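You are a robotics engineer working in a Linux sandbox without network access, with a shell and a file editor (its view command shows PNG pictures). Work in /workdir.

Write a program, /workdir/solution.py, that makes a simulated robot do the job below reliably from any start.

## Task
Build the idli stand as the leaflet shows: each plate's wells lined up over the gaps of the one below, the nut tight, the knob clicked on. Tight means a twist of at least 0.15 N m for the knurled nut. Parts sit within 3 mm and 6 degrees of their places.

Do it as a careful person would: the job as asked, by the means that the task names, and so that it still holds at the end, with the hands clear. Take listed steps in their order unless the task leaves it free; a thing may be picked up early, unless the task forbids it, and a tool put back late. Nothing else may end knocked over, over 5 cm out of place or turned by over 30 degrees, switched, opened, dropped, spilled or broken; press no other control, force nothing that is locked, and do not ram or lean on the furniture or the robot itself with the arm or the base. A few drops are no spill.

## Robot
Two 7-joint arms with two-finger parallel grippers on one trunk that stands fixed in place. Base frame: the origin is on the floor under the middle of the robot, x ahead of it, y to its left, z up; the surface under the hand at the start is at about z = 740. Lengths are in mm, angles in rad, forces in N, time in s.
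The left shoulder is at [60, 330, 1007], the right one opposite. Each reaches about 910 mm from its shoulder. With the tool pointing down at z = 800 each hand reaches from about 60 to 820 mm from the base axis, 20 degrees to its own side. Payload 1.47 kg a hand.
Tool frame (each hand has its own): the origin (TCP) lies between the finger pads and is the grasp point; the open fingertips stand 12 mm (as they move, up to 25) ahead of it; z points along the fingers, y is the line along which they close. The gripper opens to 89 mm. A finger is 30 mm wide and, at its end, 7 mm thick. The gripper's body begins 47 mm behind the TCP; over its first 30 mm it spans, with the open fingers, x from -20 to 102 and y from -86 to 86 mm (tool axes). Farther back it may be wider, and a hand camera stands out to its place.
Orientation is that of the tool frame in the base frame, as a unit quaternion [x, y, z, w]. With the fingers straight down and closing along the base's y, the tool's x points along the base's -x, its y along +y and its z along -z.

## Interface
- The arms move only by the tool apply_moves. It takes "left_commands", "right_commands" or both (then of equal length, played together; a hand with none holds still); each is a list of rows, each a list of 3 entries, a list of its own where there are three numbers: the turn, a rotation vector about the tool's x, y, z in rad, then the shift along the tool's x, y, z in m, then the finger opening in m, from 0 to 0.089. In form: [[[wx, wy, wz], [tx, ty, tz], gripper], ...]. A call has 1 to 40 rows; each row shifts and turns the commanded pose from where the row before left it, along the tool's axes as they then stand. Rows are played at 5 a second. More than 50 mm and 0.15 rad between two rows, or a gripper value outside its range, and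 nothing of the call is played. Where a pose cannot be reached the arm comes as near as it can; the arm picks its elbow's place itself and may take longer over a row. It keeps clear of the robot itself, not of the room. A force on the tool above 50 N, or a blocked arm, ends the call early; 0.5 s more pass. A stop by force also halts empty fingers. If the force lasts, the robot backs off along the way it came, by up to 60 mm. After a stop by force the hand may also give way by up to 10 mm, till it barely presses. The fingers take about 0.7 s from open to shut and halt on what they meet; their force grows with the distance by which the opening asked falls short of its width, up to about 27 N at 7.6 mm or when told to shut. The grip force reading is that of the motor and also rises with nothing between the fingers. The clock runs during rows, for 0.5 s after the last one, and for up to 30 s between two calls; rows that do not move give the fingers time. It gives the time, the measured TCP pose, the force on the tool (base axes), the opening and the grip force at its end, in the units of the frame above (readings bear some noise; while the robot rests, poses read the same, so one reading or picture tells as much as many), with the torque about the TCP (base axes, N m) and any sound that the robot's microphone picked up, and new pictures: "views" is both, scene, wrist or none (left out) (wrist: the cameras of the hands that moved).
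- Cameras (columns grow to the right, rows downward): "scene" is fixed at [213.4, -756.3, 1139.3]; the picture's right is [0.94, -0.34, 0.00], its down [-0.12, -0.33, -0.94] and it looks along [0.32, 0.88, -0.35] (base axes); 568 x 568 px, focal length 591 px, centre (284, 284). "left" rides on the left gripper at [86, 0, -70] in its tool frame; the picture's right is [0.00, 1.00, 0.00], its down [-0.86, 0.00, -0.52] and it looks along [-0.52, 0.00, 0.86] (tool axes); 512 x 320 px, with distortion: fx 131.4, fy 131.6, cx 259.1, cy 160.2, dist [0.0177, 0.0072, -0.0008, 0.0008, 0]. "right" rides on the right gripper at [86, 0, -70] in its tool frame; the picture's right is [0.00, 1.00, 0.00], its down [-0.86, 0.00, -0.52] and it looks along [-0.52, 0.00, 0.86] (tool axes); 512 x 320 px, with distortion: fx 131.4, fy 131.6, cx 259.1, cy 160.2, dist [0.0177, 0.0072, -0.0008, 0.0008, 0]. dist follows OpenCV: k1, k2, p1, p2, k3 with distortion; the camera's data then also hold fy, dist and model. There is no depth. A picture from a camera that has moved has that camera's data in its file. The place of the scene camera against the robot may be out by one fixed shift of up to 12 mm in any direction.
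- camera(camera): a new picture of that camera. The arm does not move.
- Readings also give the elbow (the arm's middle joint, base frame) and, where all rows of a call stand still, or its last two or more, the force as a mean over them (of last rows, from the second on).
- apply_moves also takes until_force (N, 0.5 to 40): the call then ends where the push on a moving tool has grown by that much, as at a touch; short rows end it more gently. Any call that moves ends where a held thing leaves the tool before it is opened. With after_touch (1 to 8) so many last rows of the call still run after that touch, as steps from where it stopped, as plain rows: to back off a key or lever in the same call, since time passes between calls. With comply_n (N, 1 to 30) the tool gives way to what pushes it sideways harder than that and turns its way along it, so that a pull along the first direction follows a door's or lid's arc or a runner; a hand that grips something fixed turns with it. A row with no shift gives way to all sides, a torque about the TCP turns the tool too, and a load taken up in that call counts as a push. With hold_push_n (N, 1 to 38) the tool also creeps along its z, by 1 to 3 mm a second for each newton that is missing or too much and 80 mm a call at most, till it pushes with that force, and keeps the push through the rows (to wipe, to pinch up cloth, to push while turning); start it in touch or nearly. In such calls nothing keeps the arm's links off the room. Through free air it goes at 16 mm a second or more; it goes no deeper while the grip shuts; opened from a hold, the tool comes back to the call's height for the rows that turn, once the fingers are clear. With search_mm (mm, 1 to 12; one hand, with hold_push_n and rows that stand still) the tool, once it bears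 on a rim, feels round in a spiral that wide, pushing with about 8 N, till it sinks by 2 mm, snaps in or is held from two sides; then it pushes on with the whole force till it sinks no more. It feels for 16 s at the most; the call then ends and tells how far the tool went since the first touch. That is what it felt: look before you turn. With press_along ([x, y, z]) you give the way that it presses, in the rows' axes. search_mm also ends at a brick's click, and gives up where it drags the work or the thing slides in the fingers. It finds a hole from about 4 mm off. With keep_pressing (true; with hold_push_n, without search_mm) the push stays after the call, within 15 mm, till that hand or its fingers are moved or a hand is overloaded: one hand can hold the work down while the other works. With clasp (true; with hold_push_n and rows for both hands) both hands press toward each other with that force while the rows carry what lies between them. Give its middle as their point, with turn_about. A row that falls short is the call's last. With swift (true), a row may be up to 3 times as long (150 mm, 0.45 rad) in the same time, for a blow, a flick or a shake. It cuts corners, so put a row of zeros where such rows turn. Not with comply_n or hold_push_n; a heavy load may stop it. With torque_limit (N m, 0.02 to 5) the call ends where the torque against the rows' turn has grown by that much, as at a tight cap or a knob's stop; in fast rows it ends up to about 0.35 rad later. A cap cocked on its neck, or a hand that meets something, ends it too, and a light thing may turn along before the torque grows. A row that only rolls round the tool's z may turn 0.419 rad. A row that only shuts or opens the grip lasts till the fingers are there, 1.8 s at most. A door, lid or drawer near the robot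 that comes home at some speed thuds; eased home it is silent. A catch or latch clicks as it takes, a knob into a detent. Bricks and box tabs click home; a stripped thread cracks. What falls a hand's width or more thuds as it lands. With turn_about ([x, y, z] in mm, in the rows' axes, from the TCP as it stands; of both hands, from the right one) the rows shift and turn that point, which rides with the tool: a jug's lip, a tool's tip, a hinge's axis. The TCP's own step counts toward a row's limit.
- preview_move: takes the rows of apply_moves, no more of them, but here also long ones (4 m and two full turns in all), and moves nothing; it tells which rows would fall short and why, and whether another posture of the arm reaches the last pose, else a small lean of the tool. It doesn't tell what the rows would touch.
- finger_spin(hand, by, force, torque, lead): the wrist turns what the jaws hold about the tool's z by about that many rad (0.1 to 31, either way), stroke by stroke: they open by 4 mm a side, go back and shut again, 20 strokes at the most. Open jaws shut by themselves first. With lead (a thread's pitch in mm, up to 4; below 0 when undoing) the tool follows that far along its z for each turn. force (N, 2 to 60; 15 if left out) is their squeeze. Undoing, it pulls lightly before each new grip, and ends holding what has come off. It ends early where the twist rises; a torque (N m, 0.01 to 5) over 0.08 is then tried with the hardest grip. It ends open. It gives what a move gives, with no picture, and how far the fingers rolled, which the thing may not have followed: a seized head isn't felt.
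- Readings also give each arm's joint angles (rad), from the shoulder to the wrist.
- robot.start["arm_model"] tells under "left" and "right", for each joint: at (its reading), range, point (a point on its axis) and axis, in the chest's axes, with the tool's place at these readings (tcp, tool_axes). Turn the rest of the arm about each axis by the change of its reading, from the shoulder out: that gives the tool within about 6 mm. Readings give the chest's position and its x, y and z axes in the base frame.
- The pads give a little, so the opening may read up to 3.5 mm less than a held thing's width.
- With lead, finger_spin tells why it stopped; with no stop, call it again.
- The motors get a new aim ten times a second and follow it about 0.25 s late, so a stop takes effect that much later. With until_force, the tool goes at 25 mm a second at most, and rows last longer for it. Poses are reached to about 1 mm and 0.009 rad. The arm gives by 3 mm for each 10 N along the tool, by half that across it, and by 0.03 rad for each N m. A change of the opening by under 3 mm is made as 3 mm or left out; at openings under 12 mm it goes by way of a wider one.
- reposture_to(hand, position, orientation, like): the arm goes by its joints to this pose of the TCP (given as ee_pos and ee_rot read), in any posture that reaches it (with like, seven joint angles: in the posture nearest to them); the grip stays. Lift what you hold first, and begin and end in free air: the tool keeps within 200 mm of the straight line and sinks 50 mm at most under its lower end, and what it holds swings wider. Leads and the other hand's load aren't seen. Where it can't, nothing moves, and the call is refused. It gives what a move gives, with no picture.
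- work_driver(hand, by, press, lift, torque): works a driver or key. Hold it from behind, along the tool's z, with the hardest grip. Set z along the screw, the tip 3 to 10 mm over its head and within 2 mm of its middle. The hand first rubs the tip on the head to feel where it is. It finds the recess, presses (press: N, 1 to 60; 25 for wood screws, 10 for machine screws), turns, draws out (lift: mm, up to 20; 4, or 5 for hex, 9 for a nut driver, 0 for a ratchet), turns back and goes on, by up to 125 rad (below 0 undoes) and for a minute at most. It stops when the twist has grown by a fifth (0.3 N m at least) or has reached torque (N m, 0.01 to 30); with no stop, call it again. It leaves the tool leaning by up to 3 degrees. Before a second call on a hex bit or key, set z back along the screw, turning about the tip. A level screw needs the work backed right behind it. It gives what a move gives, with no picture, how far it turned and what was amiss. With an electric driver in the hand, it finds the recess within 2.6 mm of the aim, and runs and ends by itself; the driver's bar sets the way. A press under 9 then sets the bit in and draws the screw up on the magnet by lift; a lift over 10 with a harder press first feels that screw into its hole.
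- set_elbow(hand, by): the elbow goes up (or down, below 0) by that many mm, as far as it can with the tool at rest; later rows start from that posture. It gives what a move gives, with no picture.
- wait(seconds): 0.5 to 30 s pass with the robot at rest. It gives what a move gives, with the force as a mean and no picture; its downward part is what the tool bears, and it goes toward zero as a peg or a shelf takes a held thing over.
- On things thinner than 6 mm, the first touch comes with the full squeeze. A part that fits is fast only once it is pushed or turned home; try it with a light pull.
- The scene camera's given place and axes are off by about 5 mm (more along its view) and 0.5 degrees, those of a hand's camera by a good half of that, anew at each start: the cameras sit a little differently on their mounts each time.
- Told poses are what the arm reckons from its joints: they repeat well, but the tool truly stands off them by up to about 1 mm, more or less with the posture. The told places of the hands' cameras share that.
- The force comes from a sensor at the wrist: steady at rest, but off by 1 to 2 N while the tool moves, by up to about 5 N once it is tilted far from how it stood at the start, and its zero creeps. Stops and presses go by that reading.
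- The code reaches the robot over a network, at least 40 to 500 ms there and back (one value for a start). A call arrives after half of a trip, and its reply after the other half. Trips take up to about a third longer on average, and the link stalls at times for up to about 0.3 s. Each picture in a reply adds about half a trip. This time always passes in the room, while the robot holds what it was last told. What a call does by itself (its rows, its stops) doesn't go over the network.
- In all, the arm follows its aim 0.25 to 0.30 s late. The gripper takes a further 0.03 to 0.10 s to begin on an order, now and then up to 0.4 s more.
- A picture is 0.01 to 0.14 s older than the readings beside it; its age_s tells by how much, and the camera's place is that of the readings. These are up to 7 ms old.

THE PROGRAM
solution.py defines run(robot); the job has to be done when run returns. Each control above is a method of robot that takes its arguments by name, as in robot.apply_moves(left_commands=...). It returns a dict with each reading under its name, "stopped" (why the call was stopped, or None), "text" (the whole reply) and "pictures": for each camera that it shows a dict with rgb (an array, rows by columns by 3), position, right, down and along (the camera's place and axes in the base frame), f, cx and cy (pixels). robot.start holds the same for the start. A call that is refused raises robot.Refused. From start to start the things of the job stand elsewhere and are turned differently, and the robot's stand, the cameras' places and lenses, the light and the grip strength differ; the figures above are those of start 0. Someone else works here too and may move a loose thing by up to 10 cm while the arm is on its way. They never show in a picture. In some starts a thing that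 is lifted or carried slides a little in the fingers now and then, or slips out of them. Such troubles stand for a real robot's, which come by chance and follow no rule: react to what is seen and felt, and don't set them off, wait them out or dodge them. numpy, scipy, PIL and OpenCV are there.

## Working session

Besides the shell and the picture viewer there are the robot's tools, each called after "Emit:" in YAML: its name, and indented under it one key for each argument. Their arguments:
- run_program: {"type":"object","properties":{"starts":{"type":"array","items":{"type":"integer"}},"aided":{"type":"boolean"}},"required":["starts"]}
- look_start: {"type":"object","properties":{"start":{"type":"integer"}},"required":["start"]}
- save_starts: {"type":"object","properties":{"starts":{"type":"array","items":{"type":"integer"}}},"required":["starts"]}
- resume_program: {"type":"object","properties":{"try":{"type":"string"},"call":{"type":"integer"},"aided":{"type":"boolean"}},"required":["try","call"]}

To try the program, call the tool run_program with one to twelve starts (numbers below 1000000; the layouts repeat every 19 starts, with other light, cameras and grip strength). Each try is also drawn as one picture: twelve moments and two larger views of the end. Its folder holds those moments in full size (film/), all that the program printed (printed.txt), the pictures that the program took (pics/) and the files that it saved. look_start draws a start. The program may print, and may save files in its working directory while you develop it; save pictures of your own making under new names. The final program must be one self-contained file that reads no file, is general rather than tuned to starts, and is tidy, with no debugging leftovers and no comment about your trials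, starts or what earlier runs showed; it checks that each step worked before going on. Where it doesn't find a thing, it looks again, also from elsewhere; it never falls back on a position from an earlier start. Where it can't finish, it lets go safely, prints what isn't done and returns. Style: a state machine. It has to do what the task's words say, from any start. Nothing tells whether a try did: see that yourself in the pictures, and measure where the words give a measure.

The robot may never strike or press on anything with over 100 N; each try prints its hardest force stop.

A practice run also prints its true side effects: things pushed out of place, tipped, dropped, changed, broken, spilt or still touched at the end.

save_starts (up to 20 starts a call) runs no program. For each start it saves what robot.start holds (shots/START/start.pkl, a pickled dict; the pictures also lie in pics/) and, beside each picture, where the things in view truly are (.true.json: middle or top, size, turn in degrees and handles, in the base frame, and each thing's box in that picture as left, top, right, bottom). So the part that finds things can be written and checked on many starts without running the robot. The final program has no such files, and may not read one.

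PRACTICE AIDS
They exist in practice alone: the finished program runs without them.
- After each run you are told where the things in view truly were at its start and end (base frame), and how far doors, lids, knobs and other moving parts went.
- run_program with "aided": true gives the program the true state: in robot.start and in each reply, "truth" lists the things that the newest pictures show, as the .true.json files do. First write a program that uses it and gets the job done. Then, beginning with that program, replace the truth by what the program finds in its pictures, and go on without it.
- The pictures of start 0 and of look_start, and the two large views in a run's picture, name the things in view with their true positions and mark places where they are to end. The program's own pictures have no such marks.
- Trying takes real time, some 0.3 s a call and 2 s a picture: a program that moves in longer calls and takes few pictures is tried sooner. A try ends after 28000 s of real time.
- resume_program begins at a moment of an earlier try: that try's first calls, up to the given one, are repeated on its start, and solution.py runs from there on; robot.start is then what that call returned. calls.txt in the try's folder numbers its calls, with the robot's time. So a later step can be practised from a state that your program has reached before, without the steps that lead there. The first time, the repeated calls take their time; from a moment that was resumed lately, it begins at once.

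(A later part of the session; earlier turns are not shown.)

```bash
cd /workdir/dev; cat m0_head.py m1_arm.py
```

```text
"""Builds the idli stand: five plates and spacers in turn, the hood, the nut and the knob.

The hand cameras survey the table, then measure each part and the rod from close by.  A part
is taken with the fingers leaning, so that the rod passes the palm as the part goes down it.

Lengths are in mm and angles in rad.  A pose is a 4 x 4 matrix in the base frame.  The frame
of a part has its z along the bore and its origin at the lower mouth of the bore.
"""
from copy import copy
from dataclasses import dataclass, field, replace
from enum import Enum, auto
from functools import partial
from itertools import combinations, product

import cv2
import numpy as np
from scipy import ndimage
from scipy.spatial.transform import Rotation

DEG = np.pi / 180
UP = np.array([0.0, 0.0, 1.0])
SIDES = {"left": 1, "right": -1}

TABLE_Z = 740.0
BOARD_Z = TABLE_Z + 9
BOSS_Z = TABLE_Z + 26
ROD_TOP = TABLE_Z + 184
ROD_RADIUS = 3.9
FOOT_RADIUS = 58.0
LEAFLET_WIDTH, LEAFLET_HEIGHT, LEAFLET_LEAN = 420.0, 265.0, 33 * DEG


class Trouble(Exception):
    """A step did not work."""


# ------------------------------------------------------------------------------------ poses

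def turn(axis, angle):
    """Rotation(s) about the x, y or z axis."""
    angle = np.asarray(angle, float)
    i, j = {"x": (1, 2), "y": (2, 0), "z": (0, 1)}[axis]
    out = np.tile(np.eye(4), angle.shape + (1, 1))
    out[..., i, i] = out[..., j, j] = np.cos(angle)
    out[..., j, i] = np.sin(angle)
    out[..., i, j] = -np.sin(angle)
    return out


def shift(x, y, z):
    out = np.eye(4)
    out[:3, 3] = x, y, z
    return out


def twist(step):
    """The pose for a shift (three numbers) and a rotation vector (three more)."""
    out = shift(*step[:3])
    out[:3, :3] = Rotation.from_rotvec(step[3:]).as_matrix()
    return out


def apply(pose, points):
    return np.asarray(points) @ np.swapaxes(pose[..., :3, :3], -1, -2) + pose[..., None, :3, 3]


def placed(pose, position):
    out = pose.copy()
    out[:3, 3] = position
    return out


def moved(pose, offset):
    return placed(pose, pose[:3, 3] + offset)


def unit(vectors):
    return vectors / np.maximum(np.linalg.norm(vectors, axis=-1, keepdims=True), 1e-9)


def heading(angle):
    return np.array([np.cos(angle), np.sin(angle), 0.0])


def bearing(vector):
    return np.arctan2(vector[1], vector[0])


def wrap(angle, period=2 * np.pi):
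    return (angle + period / 2) % period - period / 2


def tilt_of(pose):
    return np.arccos(np.clip(pose[2, 2], -1, 1))


def swing(start, end):
    """The least rotation that takes one direction into another."""
    axis = np.cross(start, end)
    return twist(np.r_[0, 0, 0, unit(axis) * np.arctan2(np.linalg.norm(axis), np.dot(start, end))])


def levelled(pose):
    return placed(swing(pose[:3, 2], UP) @ pose, pose[:3, 3])


def yaw_of(pose):
    return bearing(levelled(pose)[:3, 0])


def apart(one, other):
    """The distance and the angle between two poses."""
    change = np.linalg.inv(one) @ other
    return np.linalg.norm(change[:3, 3]), Rotation.from_matrix(change[:3, :3]).magnitude()


def blend(start, end, count):
    """So many even steps from one pose to another, the first pose left out."""
    share = np.arange(1, count + 1)[:, None] / count
    spin = Rotation.from_matrix(start[:3, :3].T @ end[:3, :3]).as_rotvec()
    out = np.tile(np.eye(4), (count, 1, 1))
    out[:, :3, :3] = start[:3, :3] @ Rotation.from_rotvec(share * spin).as_matrix()
    out[:, :3, 3] = start[:3, 3] + share * (end[:3, 3] - start[:3, 3])
    return out


def hand_pose(facing, lean):
    """Fingers down, the camera behind them, their tips swung forward by lean."""
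    return turn("z", facing) @ turn("y", np.pi - lean)


def facing_of(tool):
    return bearing(tool[:3, 1]) - np.pi / 2


def ring(radius, z, count):
    angle = np.arange(count) * 2 * np.pi / count
    return np.stack([radius * np.cos(angle), radius * np.sin(angle), np.full(count, z)], -1)


# ------------------------------------------------------------------------------------- arms

UPPER_ARM = np.array([52.5, 0.0, 293.0])
FOREARM = np.array([-77.5, 0.0, 342.5])
WRIST_OFFSET = np.array([-76.0, 0.0, 97.0])
FLANGE_TO_TOOL = shift(0, 0, 149.8) @ turn("z", np.pi)
STRAIGHT_ELBOW = np.arctan2(UPPER_ARM[0], UPPER_ARM[2]) - np.arctan2(FOREARM[0], FOREARM[2])
FINGER_HALF_WIDTH = 15.0


def finger_reach(opening):
    """How far the fingertips stand ahead of the tool's origin."""
    return np.interp(opening, (20, 30, 40, 60, 89), (25.5, 25.2, 24.3, 21.3, 12.6))


def gripper_balls(opening):
    """Balls (x, y, z, radius) that fill out the gripper, in its own axes."""
    tip, side = finger_reach(opening), opening / 2
    balls = []
    for sign in (-1, 1):
        for x in (-11.5, 0, 11.5):
            balls += [(x, sign * (side + 3.5), tip - z, 3.5) for z in (3.5, 12)]
        balls += [(x, sign * (side + 7), tip - z, 8) for x in (-8, 8) for z in (24, 42)]
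        balls += [(0, sign * (side + 38), -52, 13), (0, sign * 28, -70, 26), (0, sign * 18, -115, 36)]
    balls += [(-42, 0, -102, 19), (-42, 0, -120, 19), (88, 0, -84, 20), (60, 0, -115, 14), (0, 0, -170, 48)]
    return np.array(balls, float)


class Kinematics:
    """The model of one arm, for many postures at a time."""

    def __init__(self, start, side):
        model = start["arm_model"][side]
        self.shoulder = np.add(start["chest position"], model["point"][0])
        self.roll = np.sign(model["axis"][0][2])
        self.limits = np.array(model["range"])
        self.limits[3] = STRAIGHT_ELBOW + 0.1, self.limits[3, 1] - 0.1

    def frames(self, q):
        """The frames of the seven joints, and the tool's pose."""
        pose, joints = shift(*self.shoulder), []
        for i, link in enumerate((None, None, None, UPPER_ARM, FOREARM, None, WRIST_OFFSET)):
            if link is not None:
                pose = pose @ shift(*link)
            pose = pose @ (turn("y", q[..., i]) if i % 2 else turn("z", self.roll * q[..., i]))
            joints.append(pose)
        return np.stack(joints, -3), pose @ FLANGE_TO_TOOL

    def jacobian(self, joints, tool):
        axes = np.where(np.arange(7)[:, None] % 2, joints[..., :3, 1], self.roll * joints[..., :3, 2])
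        levers = (tool[..., None, :3, 3] - joints[..., :3, 3]) / 500
        return np.swapaxes(np.concatenate([np.cross(axes, levers), axes], -1), -1, -2)

    def postures(self, tool, count):
        """The easiest few postures that reach a pose."""
        q7 = np.tile(np.linspace(-2.9, 2.9, 59), 2)
        hand = tool @ np.linalg.inv(FLANGE_TO_TOOL) @ turn("z", -self.roll * q7) @ shift(*-WRIST_OFFSET)
        span = hand[:, :3, 3] - self.shoulder
        upper, fore = np.linalg.norm(UPPER_ARM), np.linalg.norm(FOREARM)
        with np.errstate(invalid="ignore", divide="ignore"):
            bend = np.arccos(((span ** 2).sum(1) - upper ** 2 - fore ** 2) / (2 * upper * fore))
            q4 = bend + STRAIGHT_ELBOW
            local = unit(UPPER_ARM @ turn("y", q4)[:, :3, :3] + FOREARM)
            seen = np.einsum("nji,nj->ni", hand[:, :3, :3], unit(span))
            spread = np.arccos(local[:, 2] / np.hypot(seen[:, 0], seen[:, 2]))
        q6 = wrap(np.repeat([1, -1], len(q7) // 2) * spread - np.arctan2(seen[:, 0], seen[:, 2]))
        before = hand @ turn("y", -q6)
        seen = np.einsum("nji,nj->ni", before[:, :3, :3], span)
        q5 = wrap(np.arctan2(local[:, 1], local[:, 0]) - np.arctan2(seen[:, 1], seen[:, 0]))
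        top = before @ turn("z", -q5) @ turn("y", -q4)
        q1, q3 = np.arctan2(top[:, 1, 2], top[:, 0, 2]), np.arctan2(top[:, 2, 1], -top[:, 2, 0])
        q2 = np.arccos(np.clip(top[:, 2, 2], -1, 1))
        flip = np.abs(q1) + np.abs(q3) > np.pi
        q = np.stack([self.roll * wrap(q1 + np.pi * flip), np.where(flip, -q2, q2),
                      self.roll * wrap(q3 + np.pi * flip), q4, self.roll * q5, q6, q7], -1)
        q = q[np.isfinite(q).all(1)]
        strain, best = self.strain(q), []
        for i in np.argsort(strain):
            if strain[i] < 1 and len(best) < count and all(np.abs(q[i] - b).max() > 0.4 for b in best):
                best.append(q[i])
        return best

    def follow(self, q, paths):
        """The postures along tool paths when the joints move least, and each path's worst miss."""
        track, miss = [], np.zeros(len(q))
        for goal in np.swapaxes(paths, 0, 1):
            for _ in range(5):
                joints, tool = self.frames(q)
                spin = np.cross(tool[:, :3, :3], goal[:, :3, :3], axis=1).sum(2) / 2
                error = np.hstack([(goal[:, :3, 3] - tool[:, :3, 3]) / 500, spin])
                if np.abs(error).max() < 1e-3:
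                    break
                jac = self.jacobian(joints, tool)
                pull = np.linalg.solve(jac @ np.swapaxes(jac, 1, 2) + 1e-4 * np.eye(6), error[..., None])
                q = np.clip(q + (jac * pull).sum(1), *self.limits.T)
            track.append(q)
            miss = np.maximum(miss, np.linalg.norm(error, axis=1))
        return np.stack(track, 1), miss

    def strain(self, q):
        """About 0 in an easy posture; 1 at a joint's end, a singularity or a low elbow."""
        joints, tool = self.frames(q)
        margin = np.minimum(q - self.limits[:, 0], self.limits[:, 1] - q).min(-1)
        jac = self.jacobian(joints, tool)
        weakest = np.sqrt(np.abs(np.linalg.eigvalsh(jac @ np.swapaxes(jac, -1, -2))[..., 0]))
        span = unit(joints[..., 4, :3, 3] - self.shoulder)
        upright = (unit(np.cross(span, joints[..., 3, :3, 3] - self.shoulder)) * unit(np.cross(span, UP))).sum(-1)
        return (np.maximum(0, (0.5 - margin) / 0.46) ** 2 + np.maximum(0, (0.2 - weakest) / 0.17) ** 2
                + 0.8 * (1 - upright))

    def link_balls(self, q):
        """The middles of balls of radius 65 that fill out the forearm and the wrist."""
        joints, _ = self.frames(q)
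        elbow, wrist, flange = (joints[..., i, :3, 3] for i in (3, 4, 6))
        return np.stack([elbow, flange, (wrist + flange) / 2]
                        + [wrist + share * (elbow - wrist) for share in (0, 0.2, 0.4, 0.7)], -2)
```

```bash
cd /workdir/dev; cat m4_plan.py
```

```text
# ------------------------------------------------------------------------------------- world

MOST_SLIDE = 38.0           # how far the stand may be drawn from its place


class World:
    """What is known of the table."""

    def __init__(self):
        self.parts = []             # the loose ones
        self.stack = []             # the kinds that are on the rod
        self.spots = []             # flat places that discs have left
        self.stand = None           # its frame at z = 0, turned as the top plate is
        self.home = None            # where it stood at first
        self.leaflet = self.ground = None
        self.front_x = np.inf       # nothing lay nearer to the table's front edge
        self.nut_tight = False

    @property
    def seat_z(self):
        return BOSS_Z + sum(kind.length for kind in self.stack)

    @property
    def top_disc(self):
        """The radius and the height of the stand's topmost disc."""
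        heights = [BOSS_Z + sum(kind.length for kind in self.stack[:i]) + top.rim_z
                   for i, top in enumerate(self.stack) if top.hang]
        return (PLATE.radius, heights[-1]) if heights else (FOOT_RADIUS, TABLE_Z + 4)

    def rest_z(self, kind):
        """Where the next part comes to rest on the rod."""
        return {NUT: THREAD_START_Z, KNOB: KNOB_REST_Z}.get(kind, self.seat_z)

    def stand_shape(self):
        """The rod and what lies on it from the top disc up, with the origin at seat_z."""
        shape, z = Shape(), 0.0
        for kind in reversed(self.stack):
            z -= kind.length
            loose = kind is KNOB or kind is NUT and not self.nut_tight
            shape += kind.shape.raised(self.rest_z(kind) - self.seat_z if loose else z)
            if kind.hang:
                break
        if KNOB not in self.stack:
            shape += Shape(((ROD_RADIUS, 0.0, ROD_TOP - 2 - self.seat_z),))
        return shape if self.stack else shape + FOOT.raised(-BOSS_Z)

    @property
    def wells_height(self):
        """The top plate's height above seat_z, or None where no plate shows."""
        if self.stack and HOOD not in self.stack:
            return -PLATE.length - SPACER.length * (self.stack[-1] is SPACER)
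        return None

    def measure_stand(self, guess, views, spread):
        """The stand's frame near a guess, and the share of its outline that the pictures show."""
        shape, pose, wells = self.stand_shape(), guess @ shift(0, 0, self.seat_z), self.wells_height
        pose, shown = fit(shape, pose, views, [spread, spread, 1.5, 0, 0, 0.03 * (wells is not None)])
        if wells is not None:
            pose, shown = fit(shape, best_yaw(pose, views, wells), views, [1.5, 1.5, 1, 0, 0, 0.04])
        return placed(pose, pose[:3, 3] * [1, 1, 0]), shown.mean()

    def measure_part(self, part, views):
        """A loose part's pose from close pictures, and the share of its outline that each of them shows."""
        if part.kind.hang:
            return measure_big(part, views)
        if part.lowest > BOARD_Z + 12:
            return measure_small(part, views, (part.lowest - 7, part.lowest + 2), True)
        floors = self.ground.at(self.ground.floor, part.middle + ring(part.kind.radius + 10, 0, 8))
        gap = self.clearance(part.middle[None] * [1, 1, 0] + TABLE_Z * UP, part.kind.radius, self.pillars(but=part) + self.stand_pillars())
        return measure_small(part, views, (floors.min(), floors.max()), np.ptp(floors) > 0 or gap < 10)

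    def measure_neighbours(self, part, views):
        """Corrects the places of the small parts that stand round a part, from close pictures of it."""
        for other in self.parts:
            if other is not part and not (other.kind.hang or other.measured) and np.linalg.norm(other.middle - part.middle) < 80:
                pose, shown = fit(other.kind.shape, other.pose, views, [4, 4, 1, 0, 0, 0])
                if shown.mean() > 0.55:
                    other.pose = pose

    def find_stand(self, views):
        """The stand's frame in pictures from above, or None."""
        radius, z = self.top_disc
        places = [place for place in Ground(views, z).discs(radius) if self.clearance(place[None], 40, []) > 0]
        if self.stand is not None:
            places.insert(0, self.stand[:3, 3] + z * UP)
        rod = Shape(((ROD_RADIUS, self.seat_z, ROD_TOP - 2),)).raised(-ROD_TOP)
        best = 0.3, None
        for place in places[:9]:
            close = near_views(views, place)
            stand, shown = self.measure_stand(shift(*place[:2], 0), close, 3)
            if HOOD not in self.stack:
                shown = min(shown, 0.15 + support(rod, stand @ shift(0, 0, ROD_TOP), close).mean())
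            best = max(best, (shown, stand), key=lambda found: found[0])
        return best[1]

    def fallen_discs(self, views):
        """Measurements of discs that lie by the stand or lean on it."""
        rims = leaning_rims(views, self.stand[:3, 3], lambda points: self.clearance(points[..., None, :], 0, []) > 0)
        return [found for found in (measure_disc([rim], views) for rim in rims) if self.distance_of(found[-1]) > 50]

    def on_top(self, kind, views):
        """The small part of a kind that lies on the stack's top disc, in a list."""
        floor = self.top_disc[1] - 2
        if kind is SPACER:
            ground = Ground(views, floor + 8)
            parts = [Part(kind, shift(*place[:2], floor)) for place in ground.spots(ground.brass, 0.06)]
        else:
            close = near_views(views, self.stand[:3, 3] + floor * UP, 5)
            guesses = [turn("z", way) @ shift(far, 0, floor + 8 - far / 8) @ turn("y", 10 * DEG)
                       for far, step in ((32, 45), (56, 24)) for way in np.arange(0, 360, step) * DEG]
            pose, shown = best_fit(fit(kind.shape, self.stand @ guess, close, [6, 6, 3, 0.08, 0.08, 0]) for guess in guesses)
            parts = [Part(kind, pose)] if shown.mean() > 0.4 else []
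        return [part for part in parts if 16 < self.distance_of(part) < PLATE.radius + 3][:1]

    def update(self, views):
        """Takes in pictures from above."""
        leaflet, wanted, fallen, perched = find_leaflet(views), STEPS[len(self.stack):], [], []
        self.leaflet = self.leaflet if leaflet is None else leaflet
        self.stand = self.find_stand(views)
        self.home = self.stand if self.home is None else self.home
        if self.stand is not None and self.ground and wanted:
            if wanted[0].hang:
                fallen = self.fallen_discs(views)
            else:
                perched = self.on_top(wanted[0], views)
                perched += [part for part in self.parts if self.distance_of(part) < 8 and part.doubt < 0.5]
        if self.leaflet is not None:
            sheet = [(up * np.tan(LEAFLET_LEAN) - 6, along * (LEAFLET_WIDTH + 20), up)
                     for up in np.linspace(-3, LEAFLET_HEIGHT, 8) for along in np.linspace(-0.5, 0.5, 8)]
            for view in views:
                view.hide(apply(self.leaflet, sheet))
        if self.stand is not None:
            solids = [(FOOT_RADIUS + 4, TABLE_Z, TABLE_Z + 6), (16, TABLE_Z, ROD_TOP)]
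            solids += [(PLATE.radius + 3, BOSS_Z - 4, self.top_disc[1] + 12 * len(perched))] if self.stack else []
            for view, (radius, *ends) in product(views, solids):
                view.hide(apply(self.stand, np.vstack([ring(radius, z, 24) for z in np.linspace(*ends, 6)])))
        self.ground = Ground(views, BOARD_Z + 8)
        before, self.parts = self.parts, perched + find_parts(self.ground, views, wanted, fallen)
        for part in self.parts:
            for old in before:
                if old.kind is part.kind and np.linalg.norm((old.middle - part.middle)[:2]) < 15:
                    part.blocked, part.top, part.doubt = old.blocked, old.top, max(part.doubt, old.doubt)
        if not before:
            self.front_x = min((part.middle[0] for part in self.parts if part.kind.hang), default=MAP_X[0])

    def distance_of(self, part):
        """How far a part lies from the rod."""
        return np.linalg.norm((part.middle - self.stand[:3, 3])[:2])

    def is_stray(self, part):
        """Whether a part lies on the stack or close by it."""
        return self.distance_of(part) < PLATE.radius + part.kind.radius + 12

    def outward(self, part):
        return unit((part.middle - self.stand[:3, 3]) * [1, 1, 0])

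    def way_out(self, part):
        """The level shift that takes a part out from under the stack's discs."""
        radius, z = self.top_disc
        edge = apply(part.pose, ring(part.kind.radius, part.kind.rim_z, 24)) - self.stand[:3, 3]
        nearest = np.hypot(edge[:, 0], edge[:, 1])[edge[:, 2] < z - 3].min(initial=np.inf)
        return self.outward(part) * max(radius + 6 - nearest, 0)

    def way_aside(self):
        """The shift of the stand that best frees a small part of the next kind from under its rims, or None."""
        if len(self.stack) == len(STEPS) or not self.stack or not self.stack[-1].hang:
            return None
        stand, ways = self.stand[:3, 3], []
        for part, offset in product(self.parts, np.vstack([ring(far, 0, 24) for far in (24, 34)])):
            if part.kind is STEPS[len(self.stack)] and self.is_stray(part) and part.middle[2] < BOSS_Z:
                foot = stand + offset + ring(FOOT_RADIUS + 4, TABLE_Z, 24)
                if (np.linalg.norm(stand + offset - self.home[:3, 3]) < MOST_SLIDE
                        and self.ground.at(self.ground.floor, foot).max() == TABLE_Z
                        and self.clearance(foot, PLATE.radius - FOOT_RADIUS, self.pillars(but=part)) > 0):
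                    ways.append((np.linalg.norm((part.middle - stand - offset)[:2]) - self.distance_of(part), offset))
        gain, offset = max(ways, key=lambda way: way[0], default=(0, None))
        return offset if gain > 8 else None

    def stand_pillars(self):
        if self.stand is None:
            return [(550, 100, 300, ROD_TOP + 20)]
        x, y = self.stand[:2, 3]
        disc_z = self.seat_z - sum(kind.length for kind in self.stack[-1:]) + 1
        top = (KNOB.radius, ROD_TOP + 20) if KNOB in self.stack else (ROD_RADIUS + 1, ROD_TOP)
        if self.stack and self.stack[-1].hang:
            return [(x, y, PLATE.radius + 1, self.top_disc[1]), (x, y, 36, disc_z), (x, y, 10, self.seat_z), (x, y, *top)]
        return [(x, y, PLATE.radius + 1, disc_z - 9), (x, y, 12, self.seat_z), (x, y, *top)]

    def pillars(self, but=None):
        return [pillar for part in self.parts if part is not but for pillar in part.pillars()]

    def clearance(self, points, radii, pillars):
        """The least gap between balls and the leaflet or the pillars, for each set of balls."""
        gap = np.full(points.shape[:-1], 100.0)
        for x, y, radius, top in pillars:
            gap = np.minimum(gap, np.maximum(np.hypot(points[..., 0] - x, points[..., 1] - y) - radius,
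                                             points[..., 2] - top))
        if self.leaflet is not None:
            back, along, up = np.moveaxis(apply(np.linalg.inv(self.leaflet), points), -1, 0)
            gap = np.minimum(gap, np.maximum.reduce([
                up * np.sin(LEAFLET_LEAN) - back * np.cos(LEAFLET_LEAN),
                np.abs(along) - LEAFLET_WIDTH / 2 - 10, up - LEAFLET_HEIGHT]) - 4)
        return (gap - radii).min(-1, initial=100)


# ---------------------------------------------------------------------------------- planning

TRAVEL_Z = 1030.0
LEAN = 37 * DEG             # of the fingers, so that the rod passes the palm
PLAY = 14.0                 # how much wider than a part the fingers open
RIM_WIDTH = 6.0             # what they allow for the rim of a disc
HOVER = 32.0                # how high it passes over the rod
BACK_OFF = shift(0, 0, -60)  # from a part that the fingers have let go
FACINGS = np.arange(24) * 15 * DEG
TOO_COSTLY = 3.0


def crowding(gap, wanted):
    """0 with the wanted gap to spare, 1 at a touch."""
    return np.clip(1 - gap / wanted, 0, 3) ** 2


def fingers(kind, lean, depth, lift):
    """The tool in a part's frame, with the far corner of the fingertips so deep beyond its axis."""
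    tip_rise = 2 * FINGER_HALF_WIDTH * abs(np.sin(lean))
    rise = np.clip(depth * np.tan(lean), -tip_rise, tip_rise)
    return (shift(depth, 0, kind.grip_z + 0.75 + lift + rise) @ hand_pose(0, lean)
            @ shift(FINGER_HALF_WIDTH, 0, -finger_reach(kind.width)))


def grasps(part, for_rod, cramped):
    """Ways to take a part from above: its frame, the tool in that frame, and a cost."""
    kind = part.kind
    styles = [(37, 23, 0, 0.0)]
    if not kind.hang and tilt_of(part.pose) > 30 * DEG:
        styles += [(lean, depth, 2.5, 0.2 + abs(lean - 37) / 80 + 0.2 * (depth < 5))
                   for lean in (30, 37, 45, 53) + (() if for_rod else (70, 90))
                   for depth in (kind.radius - 2, 15, 4)[:3 if cramped else 2]]
    elif not for_rod:
        styles += [(0, 15, 0, 0.1), (-37, 1, 0, 0.0), (-50, 1, 0, 0.1), (-58, 1, 0, 0.3)]
        if cramped:
            styles += [(lean, depth, lift, 0.04 * lift + 0.2 * (depth < 10)) for lean, depth, lift in
                       product((0, 15, 26), (5, 15), (0,) if kind.hang else (0, 3, 5.5))]
    elif not kind.hang:
        styles += [(37, 23, 2, 0.1)]
    poses = [part.pose, part.flipped] if part.lying and kind is not KNOB else [] if part.overturned else [part.pose]
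    for pose in (pose for pose in poses if pose[:3, 2] @ part.top > -0.5):
        downhill = bearing(-pose[2, :3])
        for facing, (lean, depth, lift, cost) in product(FACINGS[:1] if part.lying else FACINGS, styles):
            tool = fingers(kind, lean * DEG, depth, lift)
            if kind is PLATE:
                yield pose, turn("z", facing) @ tool, cost
            else:
                yield pose @ turn("z", downhill + facing), tool, cost


def at_rim(kind, slope, depth, play):
    """The tool in the frame of a disc's rim, sloping down to it, the lower finger so deep under it."""
    opening = RIM_WIDTH + PLAY
    return (shift(-kind.radius, 0, -1) @ turn("y", np.pi / 2 + slope) @ turn("z", np.pi / 2)
            @ shift(0, opening / 2 - play, depth - finger_reach(opening)))


def pinches(part):
    """Ways to take a disc by its rim, a plate between its wells: its frame, the tool in that frame, and a cost."""
    styles = ((15, 14, 5, 0.0), (35, 14, 2.5, 0.1), (35, 9, 1, 0.25), (35, 5, 0, 0.45))
    for facing, (slope, depth, play, cost), roll in product(FACINGS, styles, (0, np.pi)):
        off = abs(wrap(facing, WELL_PITCH)) * (part.kind is PLATE)
        if off < 35 * DEG:
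            tool = part.rim @ turn("z", facing) @ at_rim(part.kind, slope * DEG, depth, play) @ turn("z", roll)
            yield part.pose, np.linalg.inv(part.pose) @ tool, cost + 0.3 * (off > 20 * DEG)


def sideways(tool):
    return unit(tool[:3, 1] * [1, 1, 0])


def way_in(ready, skew, shoulder):
    """The way down to a part: a pose at travelling height, and three from which it is looked at.
< truncated lines 282-463 >
...  if known[key][1]:
                found.append((tool, *known[key]))
        return found

    def hazard(self, part, points):
        """How bad a fall from each of some points would be: high, on to other things or by the table's edge."""
        world = self.world
        below = (points * [1, 1, 0] + TABLE_Z * UP)[..., None, :]
        gap = world.clearance(below, part.kind.radius, world.pillars(but=part) + world.stand_pillars())
        brink = world.front_x + 70 * (not part.kind.hang) - points[..., 0]
        return (0.3 + np.clip(1 - gap / 30, 0, 2) + np.clip(brink / 30, 0, 3)) * (points[..., 2] - TABLE_Z) / 100

    def tracks(self, part, start, goal):
        """The safest level lines for a part's middle: (risk, bend, end).  For the rod they end beside the stand."""
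        stand, near = np.append(self.world.stand[:2, 3], start[2]), part.kind.radius + PLATE.radius + 12
        ends = [np.append(goal.position[:2], start[2])]
        if goal.on_rod:
            ends = stand + np.vstack([ring(near + more, 0, 16) for more in (4, 45, 90)])
        found = []
        for end in ends:
            aside, high = unit(np.cross(UP, end - start)), (ROD_TOP + HOVER - start[2]) * UP
            onward = [end + high, stand + high] if goal.on_rod else [end, end]
            lines = np.array([between([start, start, (start + end) / 2 + bend * aside, end, *onward], [1, 6, 6, 2, 6])
                              for bend in (0, 60, -60, 130, -130, 210, -210)])
            lengths = np.linalg.norm(np.diff(lines, axis=1), axis=2)
            risks = (self.hazard(part, (lines[:, 1:] + lines[:, :-1]) / 2) * lengths).sum(1) / 1500
            passing = np.linalg.norm(lines[:, :13] - stand, axis=2).min(1)
            risks[passing < min(near, np.linalg.norm(start - stand) - 2)] = np.inf
            found += [(risks[i], lines[i, 6], end) for i in np.argsort(risks)[:1 if goal.on_rod else 4]]
        return sorted((track for track in found if track[0] < np.inf), key=lambda track: track[0])[:12]

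    def carry(self, arm, q, part, tool, hold, goal, known):
        """The best way to a goal for a part that is held in this posture and pose, or None."""
        kind, pillars = part.kind, self.world.pillars(but=part) + self.world.stand_pillars()
        middle = hold @ shift(0, 0, kind.length / 2)
        rim = apply(hold, ring(kind.radius - 10, (kind.length - kind.hang) / 2, 16))
        balls = np.vstack([gripper_balls(goal.width), np.column_stack([rim, np.full(16, 18 if kind is KNOB else 12)])])
        placings = sorted(self.placings(arm, part, tool @ hold, hold, goal, known), key=lambda placing: (
            placing[1] + min(cost + 0.15 * np.abs(first - q).max() for cost, first, _ in placing[2])))[:8]
        for higher in (0, 45):
            start, plans = moved(tool @ middle, higher * UP), []
            for (risk, bend, foot), (last, cost, _) in product(self.tracks(part, start[:3, 3], goal), placings):
                way, end = goal.way_down(last), last @ middle
                frames = [start, placed(blend(start, end, 2)[0], bend), placed(end, foot),
                          placed(end, np.append(foot[:2], (way[0] @ middle)[2, 3]))]
                keys = list(frames @ np.linalg.inv(middle))
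                plans.append(Carry(risk + cost + 0.05 * apart(tool, last)[1] + apart(keys[-1], way[0])[0] / 600, keys, way))
            if not plans:
                continue
            paths = np.array([between([tool, *plan.keys, *plan.way_down, plan.way_down[-1] @ BACK_OFF],
                                      [1, 5, 5, 3, 3, 1, 2, 1]) for plan in plans])
            spare = min(12, max(self.room([tool], balls, pillars), 1))
            costs = (np.array([plan.cost for plan in plans]) + self.efforts(arm, [q] * len(paths), paths)[0]
                     + 2 * crowding(self.room(paths[:, 1:17], balls, pillars), spare))
            if costs.min() < TOO_COSTLY - 1:
                return replace(plans[costs.argmin()], cost=costs.min())
        return None

    def grasp_cost(self, arm, part, goal, grasp, hold, skew):
        """What a grasp costs for coming near the table or the things round the part."""
        balls, loose = gripper_balls(goal.width + PLAY), self.world.pillars(but=part)
        cost = sum(0.7 * (np.cos(facing_of(grasp) - facing) ** 2 > 0.7) for facing in part.blocked)
        if not part.kind.hang and 0 < tilt_of(part.pose) < 30 * DEG and not self.world.is_stray(part):
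            loose.append((*(part.middle - 14 * unit(part.pose[:3, 2] * [1, 1, 0]))[:2], 7, part.lowest + 9))
        ready = goal.ready(grasp, hold)
        keys = way_in(ready, skew, arm.model.shoulder)
        path = np.concatenate([*np.linspace(keys[:-1], keys[1:], 9), [ready, grasp]])
        spare = np.clip(self.world.distance_of(part) - PLATE.radius - part.kind.radius - 15, 2, 20)
        return (cost + self.floor_cost(path[-2:], balls) + crowding(self.room(path, balls, loose), 5)
                + crowding(self.room(path, balls, self.world.stand_pillars()), spare))

    def picks(self, arm, part, goal, known):
        """The better ways for this arm to take a part, each with a guess at the cost of placing it."""
        found, bound = [], TOO_COSTLY
        for frame, tool, style in goal.grasps(part, self.world.distance_of(part) < part.kind.radius + 110):
            grasp, hold = frame @ tool, np.linalg.inv(tool)
            cost, skew = min((style + self.grasp_cost(arm, part, goal, grasp, hold, skew) + abs(skew) / 400, skew)
                             for skew in (0, 40, -40))
            if cost > bound:
                continue
            path = way_in(goal.ready(grasp, hold), skew, arm.model.shoulder) + [grasp]
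            for effort, *postures in self.postures(arm, path):
                guess = min((crowded + more + 0.15 * np.abs(first - postures[1]).max()
                             for _, crowded, ways in self.placings(arm, part, frame, hold, goal, known)
                             for more, first, _ in ways), default=np.inf)
                if cost + effort + guess < bound:
                    found.append((guess, Pick(arm, part, hold, grasp, skew, postures, goal, cost + effort)))
                    bound = min(bound, cost + effort + guess + 0.5)
        return found

    def rod_goal(self, kind):
        world = self.world
        yaws = FACINGS
        if kind is PLATE and world.stack:
            yaws = yaw_of(world.stand) + (np.arange(3) + 0.5) * WELL_PITCH
        return Goal(kind, world.stand[:3, 3] + world.rest_z(kind) * UP, yaws, True)

    def home_goal(self, part, sort):
        """The place where a part lies or lay, moved clear of the stack."""
        world = self.world
        place = part.middle + world.outward(part) * max(part.kind.radius + PLATE.radius + 6 - world.distance_of(part), 0)
        floor = world.ground.at(world.ground.floor, place + ring(0.7 * part.kind.radius, 0, 8)).max()
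        return sort(part.kind, np.append(place[:2], floor), FACINGS, False)

    def spot_goals(self, part, sort):
        """The free spots, those nearest to the robot's middle first, and last the part's own."""
        goals = [sort(part.kind, spot, FACINGS, False) for spot in sorted(self.world.spots, key=lambda spot: np.hypot(*spot[:2]))]
        things = [(x, y, radius, np.inf) for x, y, radius, _ in self.world.pillars(but=part) + self.world.stand_pillars()]
        return [goal for goal in goals + [self.home_goal(part, sort)]
                if self.world.clearance(goal.position[None], max(part.kind.radius + 2, 40), things) > -6]

    def best_pick(self, parts, goal, busy):
        """The best way for either arm to take one of these parts to a goal, or None."""
        known, guesses, best = {}, [], (np.inf, None)
        for part in parts:
            risk = min((track[0] for track in self.tracks(part, part.middle + goal.lift * UP, goal)), default=1.0)
            for arm in self.arms:
                if np.linalg.norm(part.middle - arm.model.shoulder) < 950:
                    dislike = part.doubt + 0.1 * (arm is not busy) + 0.3 * tilt_of(part.pose)
                    guesses += [(pick.cost + guess + risk + dislike, dislike, pick)
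                                for guess, pick in self.picks(arm, part, goal, known)]
        for n, (guess, dislike, pick) in enumerate(sorted(guesses, key=lambda entry: entry[0])[:30]):
            if guess > best[0] or n > 5 and guess > best[0] - 0.3:
                break
            lifted = moved(pick.grasp, self.world.way_out(pick.part) + goal.lift * UP)
            carry = self.carry(pick.arm, pick.postures[1], pick.part, lifted, goal.settled(pick.hold), goal, known)
            if carry and pick.cost + carry.cost + dislike < best[0]:
                best = pick.cost + carry.cost + dislike, replace(pick, cost=pick.cost + carry.cost)
        return best[1]

    def handy_yaws(self, part, goal, busy):
        """The yaws in which a part on its side is best laid on a spot, to go from there to the rod."""
        yaws, costs, place = FACINGS[::3], [], self.world.parts.index(part)
        for yaw in yaws:
            pose = placed(turn("z", yaw) @ turn("y", np.pi / 2), goal.position + part.kind.radius * UP)
            self.world.parts[place] = part.put(pose)
            pick = self.best_pick([self.world.parts[place]], self.rod_goal(part.kind), busy)
            costs.append(pick.cost if pick else np.inf)
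        self.world.parts[place] = part
        return yaws[np.array(costs) < min(min(costs) + 0.3, TOO_COSTLY)]

    def choose(self, kind, busy):
        """How to go on with a part of this kind; one that has fallen by the stand is taken first."""
        parts = [part for part in self.world.parts if part.kind is kind]
        strays = [part for part in parts if self.world.is_stray(part) and part.doubt < 1]
        return self.choose_among(strays, busy) or self.choose_among([part for part in parts if part not in strays], busy)

    def choose_among(self, parts, busy):
        """The way to take one of some parts: straight to the rod, or first to a handier spot."""
        best = self.best_pick(parts, self.rod_goal(parts[0].kind), busy) if parts else None
        if best and best.cost < 1.9:
            return best
        for exact, part in product((True, False), sorted(parts, key=lambda part: part.doubt)):
            if not exact and (best or not (part.kind.hang or part.lying)):
                continue
            if part.kind.hang:
                sort = Goal if exact else RimGoal
            else:
                sort = SideGoal if part.overturned else Goal if exact else LooseGoal
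            for goal in self.spot_goals(part, sort):
                if np.linalg.norm(goal.position - part.middle) > 30 or part.lying or part.overturned:
                    first = self.best_pick([part], goal, busy)
                    if first and (sort is SideGoal or exact and part.lying):
                        handy = self.best_pick([part], replace(goal, yaws=self.handy_yaws(part, goal, busy)), busy)
                        first = handy or (first if sort is SideGoal else None)
                    if first and (not best or first.cost + 0.5 < best.cost):
                        return first
        return best

    def easiest(self, paths, kind, busy):
        """Of some paths for an open hand to the part on top of the stack, the easiest: (arm, first posture, path)."""
        balls, options = gripper_balls(kind.width + PLAY), []
        for arm, path in product(self.arms, paths):
            cost = crowding(self.room(path, balls, self.world.pillars()), 20) + 0.1 * (arm is not busy)
            options += [(cost + effort + 0.05 * abs(q[6]), arm, q, path) for effort, q, _ in self.postures(arm, path)]
        if not options:
            raise Trouble(f"no arm reaches the {kind.name} on the stand")
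        return min(options, key=lambda option: option[0])[1:]

    def lookout(self, arm, view, direction):
        """The posture in which a camera on one side of the stand sees most of what lies round it, or None."""
        stand = self.world.stand[:3, 3]
        eye, round_it = stand + 150 * heading(direction) + 1070 * UP, stand + np.vstack([ring(far, 780, 12) for far in (50, 130)])
        tools = [placed(hand_pose(facing, lean * DEG) @ MOUNT, eye) @ np.linalg.inv(MOUNT)
                 for facing, lean in product(FACINGS[::2], (-15, 5, 25, 40))]
        shares = [sample(view.open, view.project(apply(view.tool @ np.linalg.inv(tool), round_it))[None]).mean() for tool in tools]
        options = [(0.3 * arm.model.strain(q) + 0.03 * np.abs(q - arm.joints).max() - share, q)
                   for tool, share in zip(tools, shares) if share > 0.6 and self.room([tool], gripper_balls(89), []) > 30
                   for q in arm.model.postures(tool, 2)]
        return min(options, key=lambda option: option[0], default=(0, None))[1]

    def retreat(self, arm):
        """The poses that take an empty hand out from among the things, up to travelling height."""
        start, ways = arm.aim, []
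        inward = unit((arm.model.shoulder - start[:3, 3]) * [1, 1, 0])
        for back, pull, share in product((40, 0), (0, 70, 160), (0, 0.5, 1)):
            out = start @ shift(0, 0, -back)
            top = swing(out[:3, 2], unit((1 - share) * out[:3, 2] - share * UP)) @ out
            top = placed(top, np.append((out[:3, 3] + pull * inward)[:2], max(ROD_TOP + 85, out[2, 3])))
            ways.append((0.2 * (not back) + pull / 2000 + 0.05 * share, [out, moved(out, 25 * UP), top]))
        paths = np.array([between([start, *keys], [2, 1, 8]) for _, keys in ways])
        gaps = self.room(paths[:, 2:], gripper_balls(arm.opening), self.world.pillars() + self.world.stand_pillars())
        efforts = np.minimum(self.efforts(arm, [arm.joints] * len(ways), paths)[0], 2)
        return ways[np.argmin([cost for cost, _ in ways] + efforts + 2 * crowding(gaps, 12))][1]

    def routes(self, arm, q):
        """Lists of postures that lead an empty hand to one in free air, the roomiest first."""
        model, start = arm.model, arm.joints
        pillars, middle, rated = self.world.pillars() + self.world.stand_pillars(), (start + q) / 2, []
        for via in (middle, middle - [0, 0.25, 0, 0, 0, 0, 0], middle - [0, 0.5, 0, 0.3, 0, 0, 0],
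                    np.array([middle[0], -0.4, middle[2], 1.9, 0, 1.5, middle[6]])):
            line = np.vstack([np.linspace(start, via, 14), np.linspace(via, q, 14)])
            tool = model.frames(line)[1]
            gap = min(self.room(tool[1:], gripper_balls(arm.opening), pillars),
                      tool[:, 2, 3].min() - min(870, tool[0, 2, 3] - 10),
                      self.world.clearance(model.link_balls(line), 65, pillars).min())
            rated.append((min(gap, 25), [q] if via is middle else [via, q]))
        return [route for gap, route in sorted(rated, key=lambda pair: -pair[0]) if gap > 0]
```

```bash
cd /workdir/dev; sed -n 278,466p m4_plan.py
```

```text
def way_in(ready, skew, shoulder):
    """The way down to a part: a pose at travelling height, and three from which it is looked at.

    skew sets the first two looks aside; where the camera is over the fingers, they also stand back."""
    back = -100 * ready[:3, 2] * [1, 1, 0] * (ready[2, 0] > 0.1)
    first, second = (moved(ready, (skew + across) * sideways(ready) + back + 72 * UP) for across in (40, -40))
    out = (first[:3, 3] - shoulder) * [1, 1, 0]
    entry = shoulder * [1, 1, 0] + TRAVEL_Z * UP + out * np.clip(600 / np.linalg.norm(out), 0.75, 1)
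    return [placed(ready, entry), first, second, moved(ready, 22 * UP)]


def between(keys, counts):
    """So many even steps from each pose or point to the next."""
    return np.concatenate([blend(a, b, count) if np.ndim(a) == 2 else np.linspace(a, b, count + 1)[1:]
                           for a, b, count in zip(keys, keys[1:], counts)])


@dataclass
class Goal:
    """Where a part is to be put, on the rod or with its lowest point on a flat spot, and how it is held for that."""
    kind: Kind
    position: np.ndarray
    yaws: np.ndarray
    on_rod: bool

    lift = 55.0             # how high the part is carried; no higher, so that a fall is short
    exact = True            # whether it is known how the part lies in the fingers

    @property
    def width(self):
        return self.kind.width

    def grasps(self, part, cramped):
        return grasps(part, self.on_rod, cramped)

    def frame(self, part, planned):
        """The frame in which a part is taken, for one that was planned before it was measured."""
        return part.frame_like(planned)

    def ready(self, grasp, hold):
        """The pose from which the fingers go straight to the grasp."""
        return moved(grasp, 8 * ((grasp @ hold)[:3, 2] if self.kind.hang else UP))

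    def settled(self, hold):
        """A hold after the fingers have shut and squared the part between them."""
        return placed(swing(hold[:3, 2], unit(hold[:3, 2] * [1, 0, 1])) @ hold, hold[:3, 3] * [1, 0, 1])

    def tools(self, frame, hold):
        """The poses in which the tool may end with a part that was taken in this frame."""
        rest = frame if Part(self.kind, frame).lying and not self.on_rod else levelled(frame)
        height = 0.0 if self.on_rod else rest[2, 3] - Part(self.kind, rest).lowest
        return [placed(turn("z", yaw - yaw_of(rest)) @ rest, self.position + height * UP) @ np.linalg.inv(hold)
                for yaw in self.yaws]

    def way_down(self, tool):
        """The poses that lead down to the tool's last one."""
        heights = ROD_TOP - self.position[2] + np.array([HOVER, 0]) if self.on_rod else (self.lift, self.lift - 35)
        return [moved(tool, height * UP) for height in (*heights, 0)]


class SideGoal(Goal):
    """A flat spot on which a small part is laid on its side, so that it can be taken from its other end."""

    def grasps(self, part, cramped):
        kind, pose = part.kind, part.pose if part.pose[2, 2] < 0 else part.flipped
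        for facing, lean, height in product(FACINGS, (37, 45, 53), (4, 8.5)):
            tool = fingers(kind, lean * DEG, kind.radius - 2, height - kind.grip_z)
            yield pose @ turn("z", facing), about_middle(kind, turn("x", np.pi)) @ tool, height / 20

    def tools(self, frame, hold):
        return super().tools(turn("y", np.pi / 2), hold)


class LooseGoal(Goal):
    """A flat spot for a small part on its side that is taken from any side, and left to turn in the fingers."""
    exact = False

    @property
    def width(self):
        return np.hypot(self.kind.width, self.kind.length)

    def grasps(self, part, cramped):
        return grasps(Part(self.kind, self.frame(part, np.eye(4))), False, True)

    def frame(self, part, planned):
        return placed(planned, np.append(part.middle[:2], part.lowest))


class RimGoal(Goal):
    """A flat spot for a disc that is taken by its rim, and laid there with its hub up."""
    lift = 135.0
    exact = False
    width = RIM_WIDTH

    def grasps(self, part, cramped):
        return pinches(part)

    def ready(self, grasp, hold):
        normal = (grasp @ hold)[:3, 2]
        return moved(grasp, 22 * unit(np.cross(normal, np.cross(normal, grasp[:3, 2]))))

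    def settled(self, hold):
        rim = hold @ shift(0, 0, self.kind.rim_z)
        outward = self.kind.radius * unit(np.cross(rim[:3, 2], np.cross(rim[:3, 2], UP)))
        flat = swing(rim[:3, 2], np.sign(rim[:3, 2] * [0, 1, 0]))
        return shift(*(rim[:3, 3] + outward) * [1, 0, 1]) @ flat @ shift(*-rim[:3, 3] - outward) @ hold

    def tools(self, frame, hold):
        tool = at_rim(self.kind, 35 * DEG, 5, 0) @ turn("z", np.pi * (hold[1, 2] < 0))
        return shift(*self.position + 12 * UP) @ turn("z", self.yaws) @ tool


@dataclass
class Pick:
    """A plan to take a part."""
    arm: Arm
    part: Part
    hold: np.ndarray        # the part's frame in the tool's axes
    grasp: np.ndarray
    skew: float
    postures: tuple         # at the start and at the end of the way down
    goal: Goal
    cost: float

    @property
    def by_rim(self):
        return isinstance(self.goal, RimGoal)


@dataclass
class Carry:
    """A plan to bring a held part to a goal."""
    cost: float
    keys: list
    way_down: list


class Planner:
    """Chooses grasps, postures and paths that stay in reach and clear of things."""

    def __init__(self, world, arms):
        self.world, self.arms = world, arms
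        self.columns = {arm: (*arm.model.shoulder[:2], 90, arm.model.shoulder[2] + 90) for arm in arms}

    def room(self, poses, balls, pillars):
        """The least gap between things and balls that ride on the tool, for each path."""
        points = apply(np.array(poses), balls[:, :3])
        return self.world.clearance(points, balls[:, 3], [*pillars, *self.columns.values()]).min(-1)

    def floor_cost(self, tool, balls):
        points = apply(tool, balls[:, :3])
        under = points[..., 2] - balls[:, 3] - self.world.ground.at(self.world.ground.floor, points)
        return crowding(under, np.where(balls[:, 3] < 10, 2, 10)).max()

    def efforts(self, arm, starts, paths):
        """What it costs an arm to follow tool paths from postures, and the postures in which it ends."""
        track, miss = arm.model.follow(np.array(starts), np.array(paths))
        strain, links = arm.model.strain(track), arm.model.link_balls(track)
        pillars = self.world.stand_pillars() + [column for other, column in self.columns.items() if other is not arm]
        gap = np.minimum(self.world.clearance(links, 65, pillars), links[..., 2].min(-1) - 830)
        given = np.maximum(arm.model.strain(np.array(starts)) - 0.9, 0)
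        costs = strain.max(1) - given + 0.3 * strain.mean(1) + crowding(gap.min(1), 25)
        return np.where((miss < 0.004) & (costs < 1.4), costs, np.inf), track[:, -1]

    def postures(self, arm, path):
        """The ways for an arm to follow a path: (cost, first posture, last posture)."""
        ends = arm.model.postures(path[-1], 3)
        if not ends:
            return []
        keys = [path[-1], *path[::-1]]
        back = between(keys, [int(apart(a, b)[0] / 90) + 1 for a, b in zip(keys, keys[1:])])
        return [way for way in zip(*self.efforts(arm, ends, [back] * len(ends)), ends) if way[0] < np.inf]

    def placings(self, arm, part, frame, hold, goal, known):
        """The tool poses in which a held part can end at a goal: (pose, cost of crowding, ways down)."""
        found = []
        for tool in goal.tools(frame, hold):
            key = (arm.side, *np.rint(tool[:3, :3] * 50).flat, *np.rint(tool[:3, 3]))
            if key not in known:
                path, balls = goal.way_down(tool), gripper_balls(goal.width + PLAY / 2)
                cost = (self.floor_cost(tool, balls) + crowding(self.room(path, balls, self.world.pillars(but=part)), 8)
                        + crowding(self.room(path, balls, self.world.stand_pillars()), 2 if goal.on_rod else 15))
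                known[key] = cost, self.postures(arm, [tool @ BACK_OFF] + path) if cost < 1 else []
            if known[key][1]:
                found.append((tool, *known[key]))
        return found
```

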